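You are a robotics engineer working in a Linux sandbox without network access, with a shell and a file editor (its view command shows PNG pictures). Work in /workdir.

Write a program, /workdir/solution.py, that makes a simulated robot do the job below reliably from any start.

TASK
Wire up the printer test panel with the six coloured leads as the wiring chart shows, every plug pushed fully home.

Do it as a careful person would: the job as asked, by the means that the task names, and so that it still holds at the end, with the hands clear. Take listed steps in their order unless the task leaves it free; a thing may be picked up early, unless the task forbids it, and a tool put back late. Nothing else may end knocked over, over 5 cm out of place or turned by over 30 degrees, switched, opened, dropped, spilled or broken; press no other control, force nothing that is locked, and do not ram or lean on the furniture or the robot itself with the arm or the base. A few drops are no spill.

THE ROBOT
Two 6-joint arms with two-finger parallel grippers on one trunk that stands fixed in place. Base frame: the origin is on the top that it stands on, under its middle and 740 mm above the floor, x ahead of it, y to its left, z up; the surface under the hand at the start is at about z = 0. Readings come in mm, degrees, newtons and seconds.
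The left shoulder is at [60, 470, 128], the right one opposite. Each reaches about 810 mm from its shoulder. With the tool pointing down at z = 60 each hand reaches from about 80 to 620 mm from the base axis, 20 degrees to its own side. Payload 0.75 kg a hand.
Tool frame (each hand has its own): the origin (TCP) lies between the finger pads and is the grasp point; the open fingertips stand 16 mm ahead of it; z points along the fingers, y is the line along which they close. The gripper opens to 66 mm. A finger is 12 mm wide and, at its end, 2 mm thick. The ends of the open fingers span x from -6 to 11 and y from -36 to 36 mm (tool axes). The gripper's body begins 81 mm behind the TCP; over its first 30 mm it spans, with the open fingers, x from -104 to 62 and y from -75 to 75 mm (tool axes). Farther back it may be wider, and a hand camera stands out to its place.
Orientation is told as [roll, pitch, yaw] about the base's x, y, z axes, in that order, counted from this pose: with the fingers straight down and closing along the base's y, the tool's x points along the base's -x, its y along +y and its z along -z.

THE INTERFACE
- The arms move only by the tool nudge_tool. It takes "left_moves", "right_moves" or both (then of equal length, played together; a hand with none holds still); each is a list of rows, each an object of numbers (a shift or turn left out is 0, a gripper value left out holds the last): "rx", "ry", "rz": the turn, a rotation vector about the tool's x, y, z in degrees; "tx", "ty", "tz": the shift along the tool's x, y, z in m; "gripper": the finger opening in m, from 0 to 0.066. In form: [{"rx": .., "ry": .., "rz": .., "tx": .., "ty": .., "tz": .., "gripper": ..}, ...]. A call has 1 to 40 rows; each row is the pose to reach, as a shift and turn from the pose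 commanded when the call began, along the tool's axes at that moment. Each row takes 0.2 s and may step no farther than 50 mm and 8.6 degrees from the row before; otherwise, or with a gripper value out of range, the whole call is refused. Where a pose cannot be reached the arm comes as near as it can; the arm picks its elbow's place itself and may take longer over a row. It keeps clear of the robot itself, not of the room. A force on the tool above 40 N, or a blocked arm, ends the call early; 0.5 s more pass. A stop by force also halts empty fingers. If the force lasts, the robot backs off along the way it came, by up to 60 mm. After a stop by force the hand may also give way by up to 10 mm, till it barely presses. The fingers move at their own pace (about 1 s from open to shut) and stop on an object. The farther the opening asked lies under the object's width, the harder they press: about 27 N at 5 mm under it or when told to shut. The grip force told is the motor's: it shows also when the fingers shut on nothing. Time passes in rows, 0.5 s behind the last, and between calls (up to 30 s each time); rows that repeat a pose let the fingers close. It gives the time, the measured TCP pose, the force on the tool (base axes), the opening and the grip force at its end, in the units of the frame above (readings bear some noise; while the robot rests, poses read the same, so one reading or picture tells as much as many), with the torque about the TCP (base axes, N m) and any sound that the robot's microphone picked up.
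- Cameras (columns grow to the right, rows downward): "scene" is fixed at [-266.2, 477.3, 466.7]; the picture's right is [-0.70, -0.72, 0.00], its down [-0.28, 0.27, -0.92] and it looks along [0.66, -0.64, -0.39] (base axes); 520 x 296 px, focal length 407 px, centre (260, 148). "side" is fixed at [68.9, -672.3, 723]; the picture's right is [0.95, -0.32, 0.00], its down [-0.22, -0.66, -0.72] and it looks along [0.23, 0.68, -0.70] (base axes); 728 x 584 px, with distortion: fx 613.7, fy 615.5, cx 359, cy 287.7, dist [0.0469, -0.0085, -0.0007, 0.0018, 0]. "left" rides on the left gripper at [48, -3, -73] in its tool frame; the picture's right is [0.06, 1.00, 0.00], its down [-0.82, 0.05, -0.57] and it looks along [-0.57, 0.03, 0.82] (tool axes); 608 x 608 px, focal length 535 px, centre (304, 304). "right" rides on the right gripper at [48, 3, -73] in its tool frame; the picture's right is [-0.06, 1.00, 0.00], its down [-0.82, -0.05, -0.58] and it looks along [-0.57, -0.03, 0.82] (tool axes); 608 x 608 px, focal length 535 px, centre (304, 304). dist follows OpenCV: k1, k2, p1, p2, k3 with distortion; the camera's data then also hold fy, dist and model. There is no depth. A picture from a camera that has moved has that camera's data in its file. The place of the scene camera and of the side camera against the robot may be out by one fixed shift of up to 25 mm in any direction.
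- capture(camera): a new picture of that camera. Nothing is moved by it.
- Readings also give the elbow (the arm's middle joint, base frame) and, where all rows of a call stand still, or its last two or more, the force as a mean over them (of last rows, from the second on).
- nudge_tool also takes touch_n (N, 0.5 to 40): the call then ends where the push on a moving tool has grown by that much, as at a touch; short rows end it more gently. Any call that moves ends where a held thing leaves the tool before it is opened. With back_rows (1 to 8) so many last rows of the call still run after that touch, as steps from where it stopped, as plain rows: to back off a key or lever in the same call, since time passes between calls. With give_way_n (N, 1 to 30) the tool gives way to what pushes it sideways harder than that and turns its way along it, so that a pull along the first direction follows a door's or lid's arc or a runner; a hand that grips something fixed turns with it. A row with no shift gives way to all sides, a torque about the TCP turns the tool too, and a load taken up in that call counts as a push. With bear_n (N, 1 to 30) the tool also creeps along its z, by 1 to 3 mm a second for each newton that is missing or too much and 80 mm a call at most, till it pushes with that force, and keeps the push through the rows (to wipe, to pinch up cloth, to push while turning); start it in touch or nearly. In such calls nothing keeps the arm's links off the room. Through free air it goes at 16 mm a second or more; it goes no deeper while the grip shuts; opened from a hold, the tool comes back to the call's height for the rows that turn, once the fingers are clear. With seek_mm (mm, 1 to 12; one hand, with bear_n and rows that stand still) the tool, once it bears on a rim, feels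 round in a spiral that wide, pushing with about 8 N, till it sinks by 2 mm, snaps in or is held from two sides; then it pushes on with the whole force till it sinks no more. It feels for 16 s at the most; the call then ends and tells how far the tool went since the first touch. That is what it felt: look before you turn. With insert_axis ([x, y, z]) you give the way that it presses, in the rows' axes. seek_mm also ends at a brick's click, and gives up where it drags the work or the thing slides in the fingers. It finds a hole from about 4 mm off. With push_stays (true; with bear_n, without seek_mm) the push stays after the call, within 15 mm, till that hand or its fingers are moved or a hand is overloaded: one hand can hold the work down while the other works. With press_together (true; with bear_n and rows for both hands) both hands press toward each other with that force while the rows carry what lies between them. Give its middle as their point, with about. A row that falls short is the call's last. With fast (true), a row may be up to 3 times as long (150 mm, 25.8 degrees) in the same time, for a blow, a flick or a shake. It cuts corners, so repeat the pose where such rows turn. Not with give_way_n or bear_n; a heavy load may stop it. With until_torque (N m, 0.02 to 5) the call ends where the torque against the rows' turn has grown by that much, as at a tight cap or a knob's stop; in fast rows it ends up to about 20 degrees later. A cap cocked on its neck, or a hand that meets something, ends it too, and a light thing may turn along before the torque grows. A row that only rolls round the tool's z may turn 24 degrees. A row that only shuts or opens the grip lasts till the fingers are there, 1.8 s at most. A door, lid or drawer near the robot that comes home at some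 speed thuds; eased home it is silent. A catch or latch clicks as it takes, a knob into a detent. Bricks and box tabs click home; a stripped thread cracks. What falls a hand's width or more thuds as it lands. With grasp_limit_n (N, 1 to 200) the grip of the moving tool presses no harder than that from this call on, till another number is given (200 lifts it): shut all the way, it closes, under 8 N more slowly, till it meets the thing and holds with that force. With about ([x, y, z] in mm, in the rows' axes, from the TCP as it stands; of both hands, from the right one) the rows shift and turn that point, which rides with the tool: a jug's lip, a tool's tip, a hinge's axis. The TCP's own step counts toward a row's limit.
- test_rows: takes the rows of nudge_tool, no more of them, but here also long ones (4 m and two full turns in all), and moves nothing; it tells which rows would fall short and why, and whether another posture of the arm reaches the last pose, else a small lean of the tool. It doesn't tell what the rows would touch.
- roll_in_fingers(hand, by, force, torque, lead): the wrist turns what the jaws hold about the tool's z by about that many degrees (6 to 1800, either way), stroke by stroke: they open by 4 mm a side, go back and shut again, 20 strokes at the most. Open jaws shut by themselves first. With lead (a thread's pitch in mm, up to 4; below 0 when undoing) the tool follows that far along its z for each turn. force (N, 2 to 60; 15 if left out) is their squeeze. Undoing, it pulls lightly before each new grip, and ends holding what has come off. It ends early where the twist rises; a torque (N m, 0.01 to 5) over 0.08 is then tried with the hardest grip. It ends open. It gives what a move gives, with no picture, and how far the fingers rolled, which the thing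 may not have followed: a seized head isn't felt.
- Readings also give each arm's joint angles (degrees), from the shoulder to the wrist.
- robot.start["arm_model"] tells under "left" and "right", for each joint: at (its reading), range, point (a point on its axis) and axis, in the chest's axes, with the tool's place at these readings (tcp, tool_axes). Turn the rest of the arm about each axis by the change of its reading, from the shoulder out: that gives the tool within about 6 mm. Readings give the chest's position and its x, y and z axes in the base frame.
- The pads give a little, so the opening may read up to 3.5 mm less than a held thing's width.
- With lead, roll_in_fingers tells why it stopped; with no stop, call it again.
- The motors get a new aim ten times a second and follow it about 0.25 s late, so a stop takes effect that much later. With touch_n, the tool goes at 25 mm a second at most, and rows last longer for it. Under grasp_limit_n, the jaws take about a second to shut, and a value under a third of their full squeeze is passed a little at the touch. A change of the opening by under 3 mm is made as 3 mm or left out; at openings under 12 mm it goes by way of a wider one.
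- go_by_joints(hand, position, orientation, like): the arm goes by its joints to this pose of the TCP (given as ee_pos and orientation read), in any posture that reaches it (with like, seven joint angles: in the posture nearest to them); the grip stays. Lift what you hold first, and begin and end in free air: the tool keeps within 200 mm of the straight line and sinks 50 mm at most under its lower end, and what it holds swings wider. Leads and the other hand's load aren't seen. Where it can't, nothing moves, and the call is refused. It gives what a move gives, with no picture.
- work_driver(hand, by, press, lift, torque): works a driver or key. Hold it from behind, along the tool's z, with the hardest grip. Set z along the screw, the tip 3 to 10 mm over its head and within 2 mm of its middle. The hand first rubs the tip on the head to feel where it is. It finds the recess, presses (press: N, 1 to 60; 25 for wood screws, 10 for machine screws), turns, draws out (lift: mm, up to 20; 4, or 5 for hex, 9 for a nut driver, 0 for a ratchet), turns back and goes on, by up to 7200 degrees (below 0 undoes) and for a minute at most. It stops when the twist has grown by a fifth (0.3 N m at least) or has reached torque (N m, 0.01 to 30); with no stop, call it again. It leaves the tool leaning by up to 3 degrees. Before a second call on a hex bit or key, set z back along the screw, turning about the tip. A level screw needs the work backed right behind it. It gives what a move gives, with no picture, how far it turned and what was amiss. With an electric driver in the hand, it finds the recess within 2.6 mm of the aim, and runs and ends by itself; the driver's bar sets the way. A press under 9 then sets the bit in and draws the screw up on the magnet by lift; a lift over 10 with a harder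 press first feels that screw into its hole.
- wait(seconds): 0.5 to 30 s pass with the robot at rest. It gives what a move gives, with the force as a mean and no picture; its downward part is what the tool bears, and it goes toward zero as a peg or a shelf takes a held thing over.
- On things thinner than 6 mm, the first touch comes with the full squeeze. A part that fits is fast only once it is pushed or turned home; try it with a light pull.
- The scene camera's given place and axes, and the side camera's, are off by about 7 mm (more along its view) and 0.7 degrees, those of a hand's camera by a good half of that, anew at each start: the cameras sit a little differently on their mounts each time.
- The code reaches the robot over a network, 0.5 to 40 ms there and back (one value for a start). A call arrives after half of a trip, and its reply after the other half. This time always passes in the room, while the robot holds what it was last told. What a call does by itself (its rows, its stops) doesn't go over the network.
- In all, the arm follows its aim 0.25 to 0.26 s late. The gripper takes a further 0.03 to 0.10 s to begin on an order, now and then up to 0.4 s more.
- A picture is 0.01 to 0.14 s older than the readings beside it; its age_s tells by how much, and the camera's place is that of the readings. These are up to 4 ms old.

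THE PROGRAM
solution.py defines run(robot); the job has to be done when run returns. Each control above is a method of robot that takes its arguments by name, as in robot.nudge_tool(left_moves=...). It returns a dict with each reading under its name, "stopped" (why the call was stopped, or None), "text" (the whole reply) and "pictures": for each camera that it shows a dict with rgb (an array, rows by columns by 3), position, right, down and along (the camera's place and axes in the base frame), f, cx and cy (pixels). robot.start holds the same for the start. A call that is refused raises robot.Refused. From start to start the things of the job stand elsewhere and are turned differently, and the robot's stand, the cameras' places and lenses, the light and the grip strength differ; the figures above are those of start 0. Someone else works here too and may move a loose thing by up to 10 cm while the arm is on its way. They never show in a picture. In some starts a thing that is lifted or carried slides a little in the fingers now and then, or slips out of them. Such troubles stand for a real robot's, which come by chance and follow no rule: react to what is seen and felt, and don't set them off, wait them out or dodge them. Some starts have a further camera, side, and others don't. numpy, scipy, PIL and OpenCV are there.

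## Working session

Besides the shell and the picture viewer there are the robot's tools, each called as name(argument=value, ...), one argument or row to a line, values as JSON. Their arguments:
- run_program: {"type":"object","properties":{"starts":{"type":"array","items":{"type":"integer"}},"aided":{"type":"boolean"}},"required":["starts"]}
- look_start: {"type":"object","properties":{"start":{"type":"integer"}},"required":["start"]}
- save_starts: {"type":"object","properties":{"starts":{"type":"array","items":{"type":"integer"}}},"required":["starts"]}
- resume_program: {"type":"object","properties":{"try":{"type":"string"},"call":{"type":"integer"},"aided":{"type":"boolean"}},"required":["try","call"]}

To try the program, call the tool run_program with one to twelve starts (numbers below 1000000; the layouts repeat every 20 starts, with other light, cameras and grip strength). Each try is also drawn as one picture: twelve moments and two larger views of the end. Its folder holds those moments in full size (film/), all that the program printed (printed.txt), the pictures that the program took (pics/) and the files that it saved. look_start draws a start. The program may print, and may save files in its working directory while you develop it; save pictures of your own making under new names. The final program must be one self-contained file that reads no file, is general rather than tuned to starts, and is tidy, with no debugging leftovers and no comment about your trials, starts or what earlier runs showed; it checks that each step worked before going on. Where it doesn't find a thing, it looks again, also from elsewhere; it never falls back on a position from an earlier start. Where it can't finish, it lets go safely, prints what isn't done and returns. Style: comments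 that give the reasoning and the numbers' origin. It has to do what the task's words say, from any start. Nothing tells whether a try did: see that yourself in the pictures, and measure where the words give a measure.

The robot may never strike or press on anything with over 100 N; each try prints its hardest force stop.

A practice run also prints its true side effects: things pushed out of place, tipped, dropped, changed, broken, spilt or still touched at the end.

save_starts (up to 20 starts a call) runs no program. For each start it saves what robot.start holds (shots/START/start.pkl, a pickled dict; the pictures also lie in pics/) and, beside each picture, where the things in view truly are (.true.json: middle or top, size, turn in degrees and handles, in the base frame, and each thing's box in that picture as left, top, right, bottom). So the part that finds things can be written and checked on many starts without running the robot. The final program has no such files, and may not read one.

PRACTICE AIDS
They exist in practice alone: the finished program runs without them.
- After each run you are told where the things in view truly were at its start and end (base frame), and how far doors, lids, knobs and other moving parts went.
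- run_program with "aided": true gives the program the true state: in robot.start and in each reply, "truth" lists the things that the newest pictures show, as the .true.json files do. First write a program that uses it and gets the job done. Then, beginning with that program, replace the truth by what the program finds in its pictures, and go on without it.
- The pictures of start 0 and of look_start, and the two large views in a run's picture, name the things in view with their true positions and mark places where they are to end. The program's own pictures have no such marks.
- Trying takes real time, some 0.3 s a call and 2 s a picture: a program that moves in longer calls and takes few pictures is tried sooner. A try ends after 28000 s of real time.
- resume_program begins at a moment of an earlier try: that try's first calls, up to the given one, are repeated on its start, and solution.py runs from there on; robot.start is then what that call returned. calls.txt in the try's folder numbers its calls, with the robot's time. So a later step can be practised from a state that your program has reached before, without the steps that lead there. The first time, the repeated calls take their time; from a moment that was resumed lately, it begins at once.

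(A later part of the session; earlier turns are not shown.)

View /workdir/tmp/a.png

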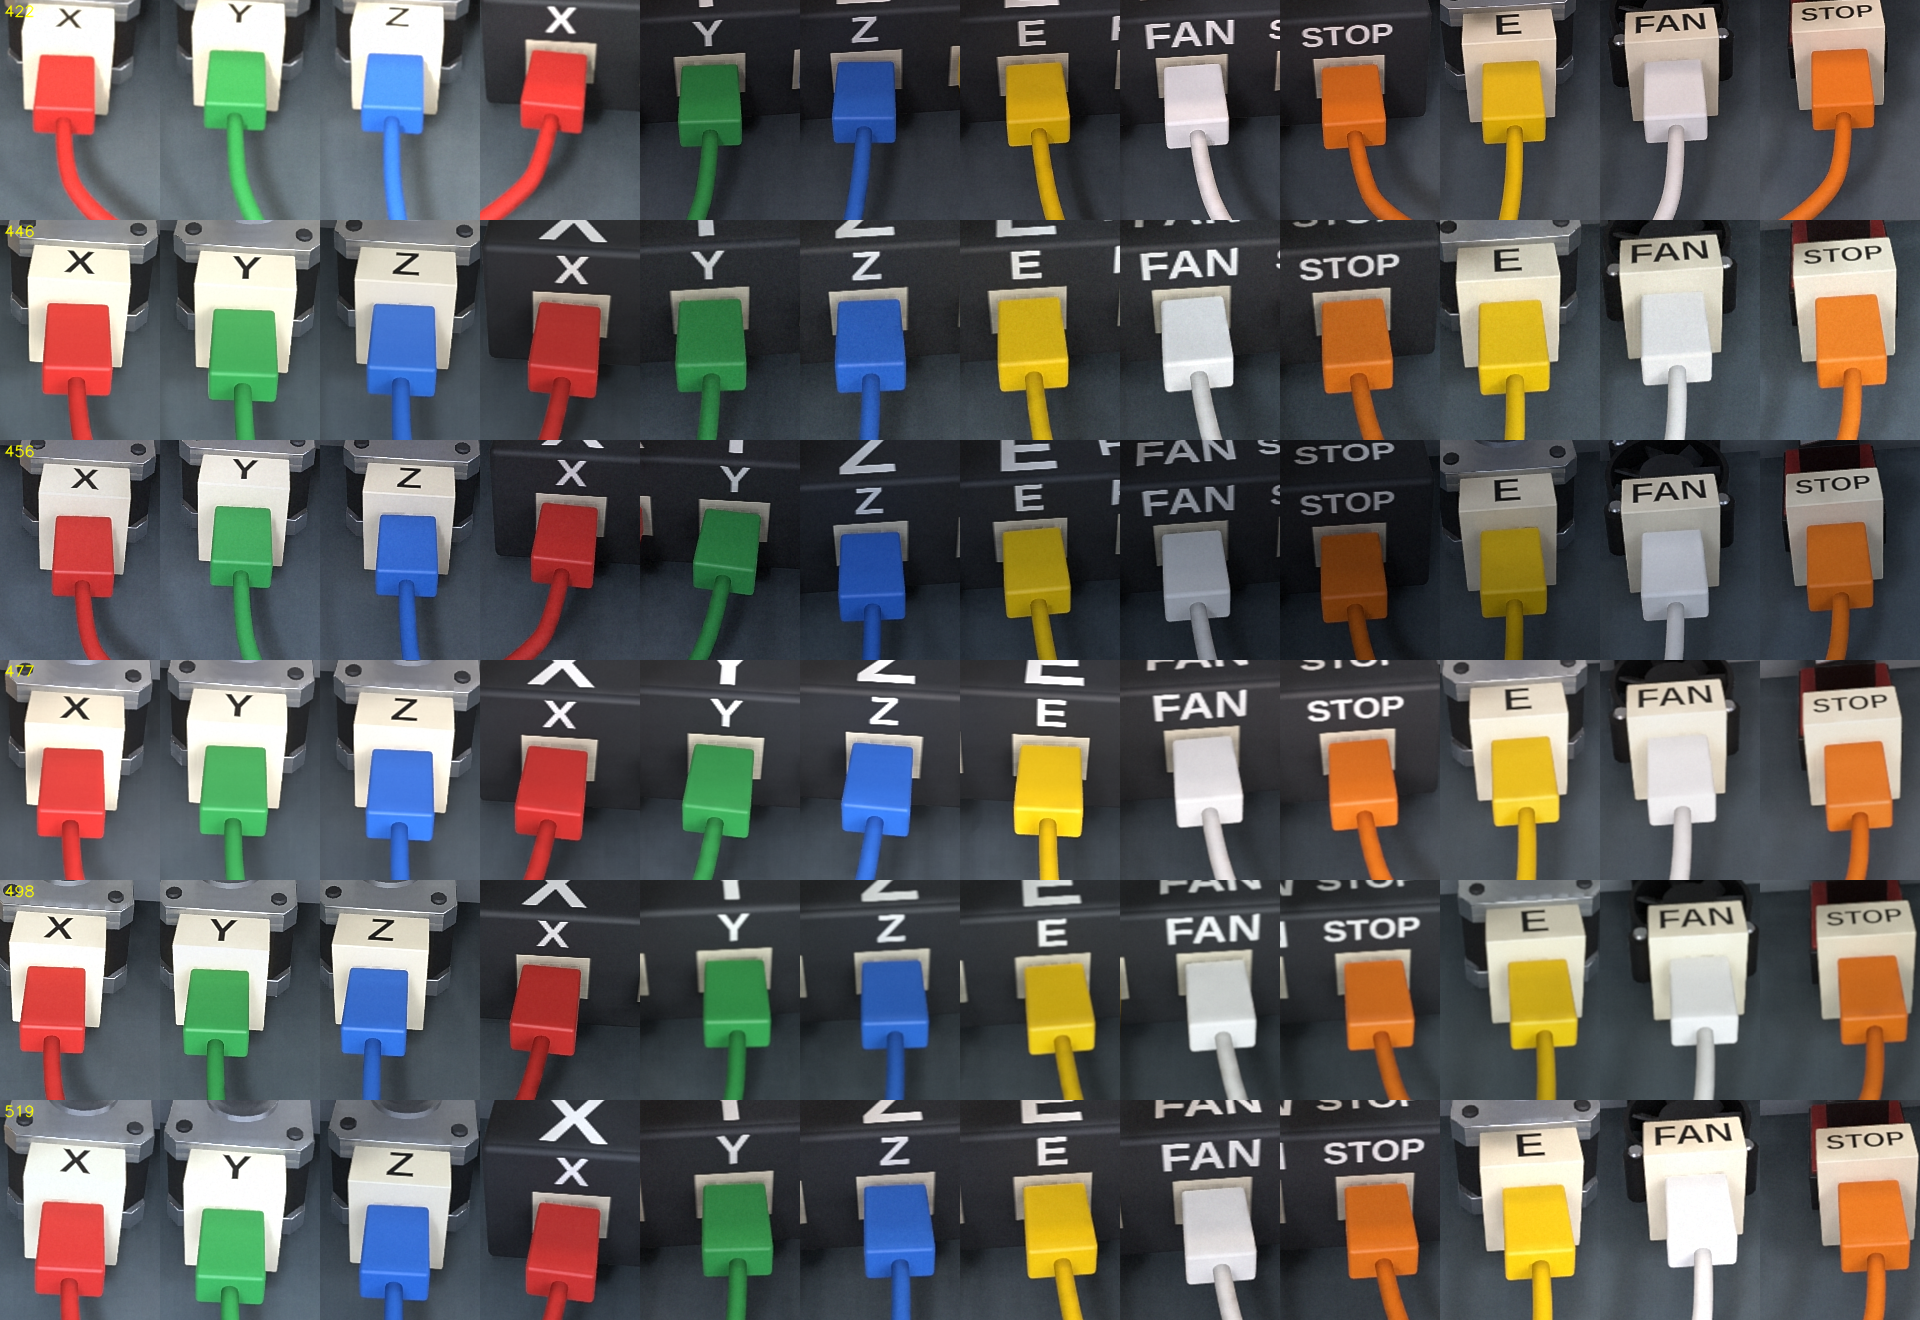

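View /workdir/runs/025_start519/film.png

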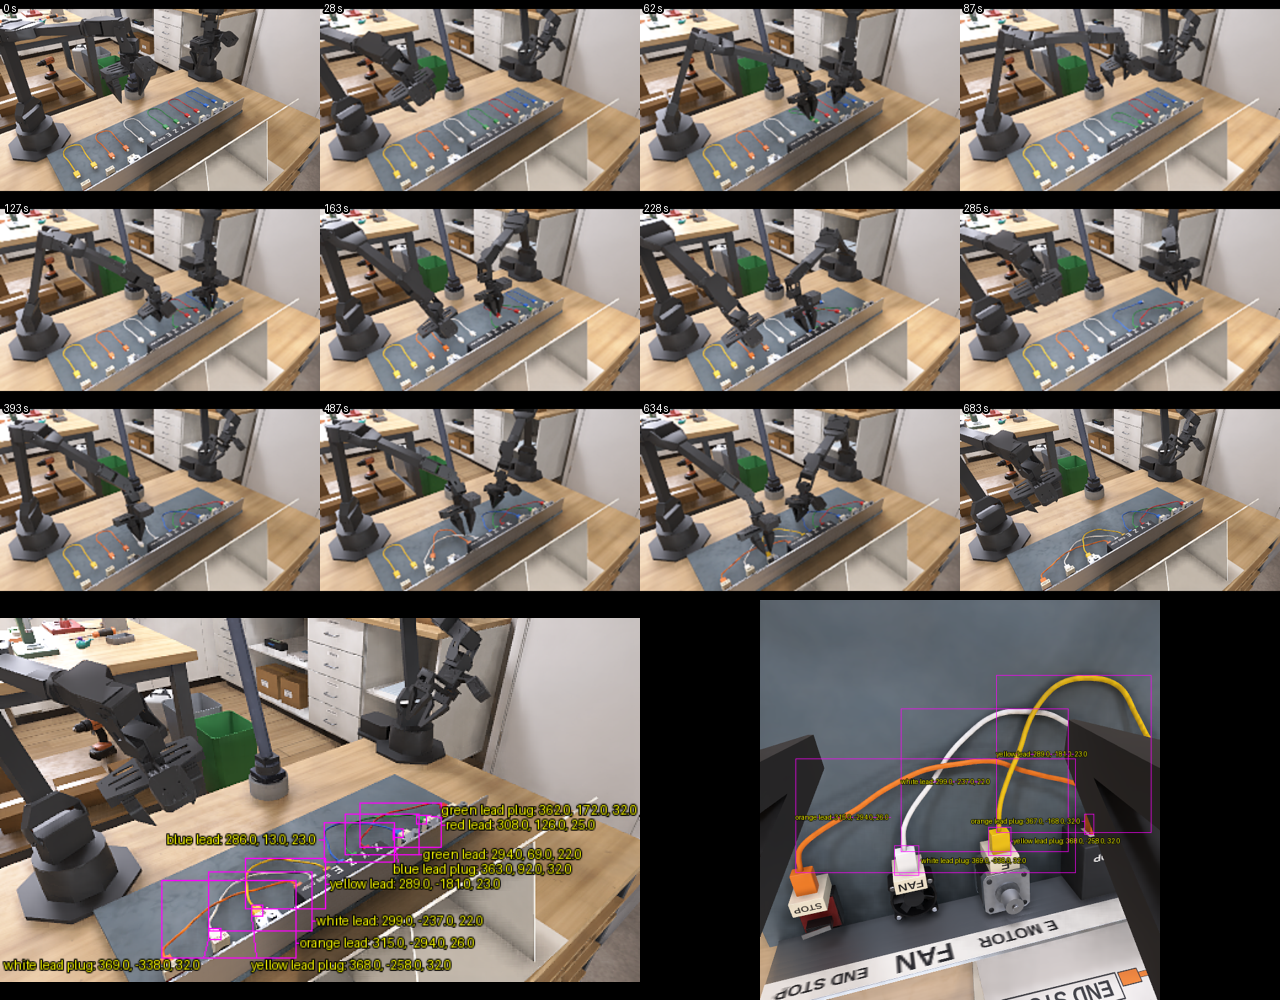

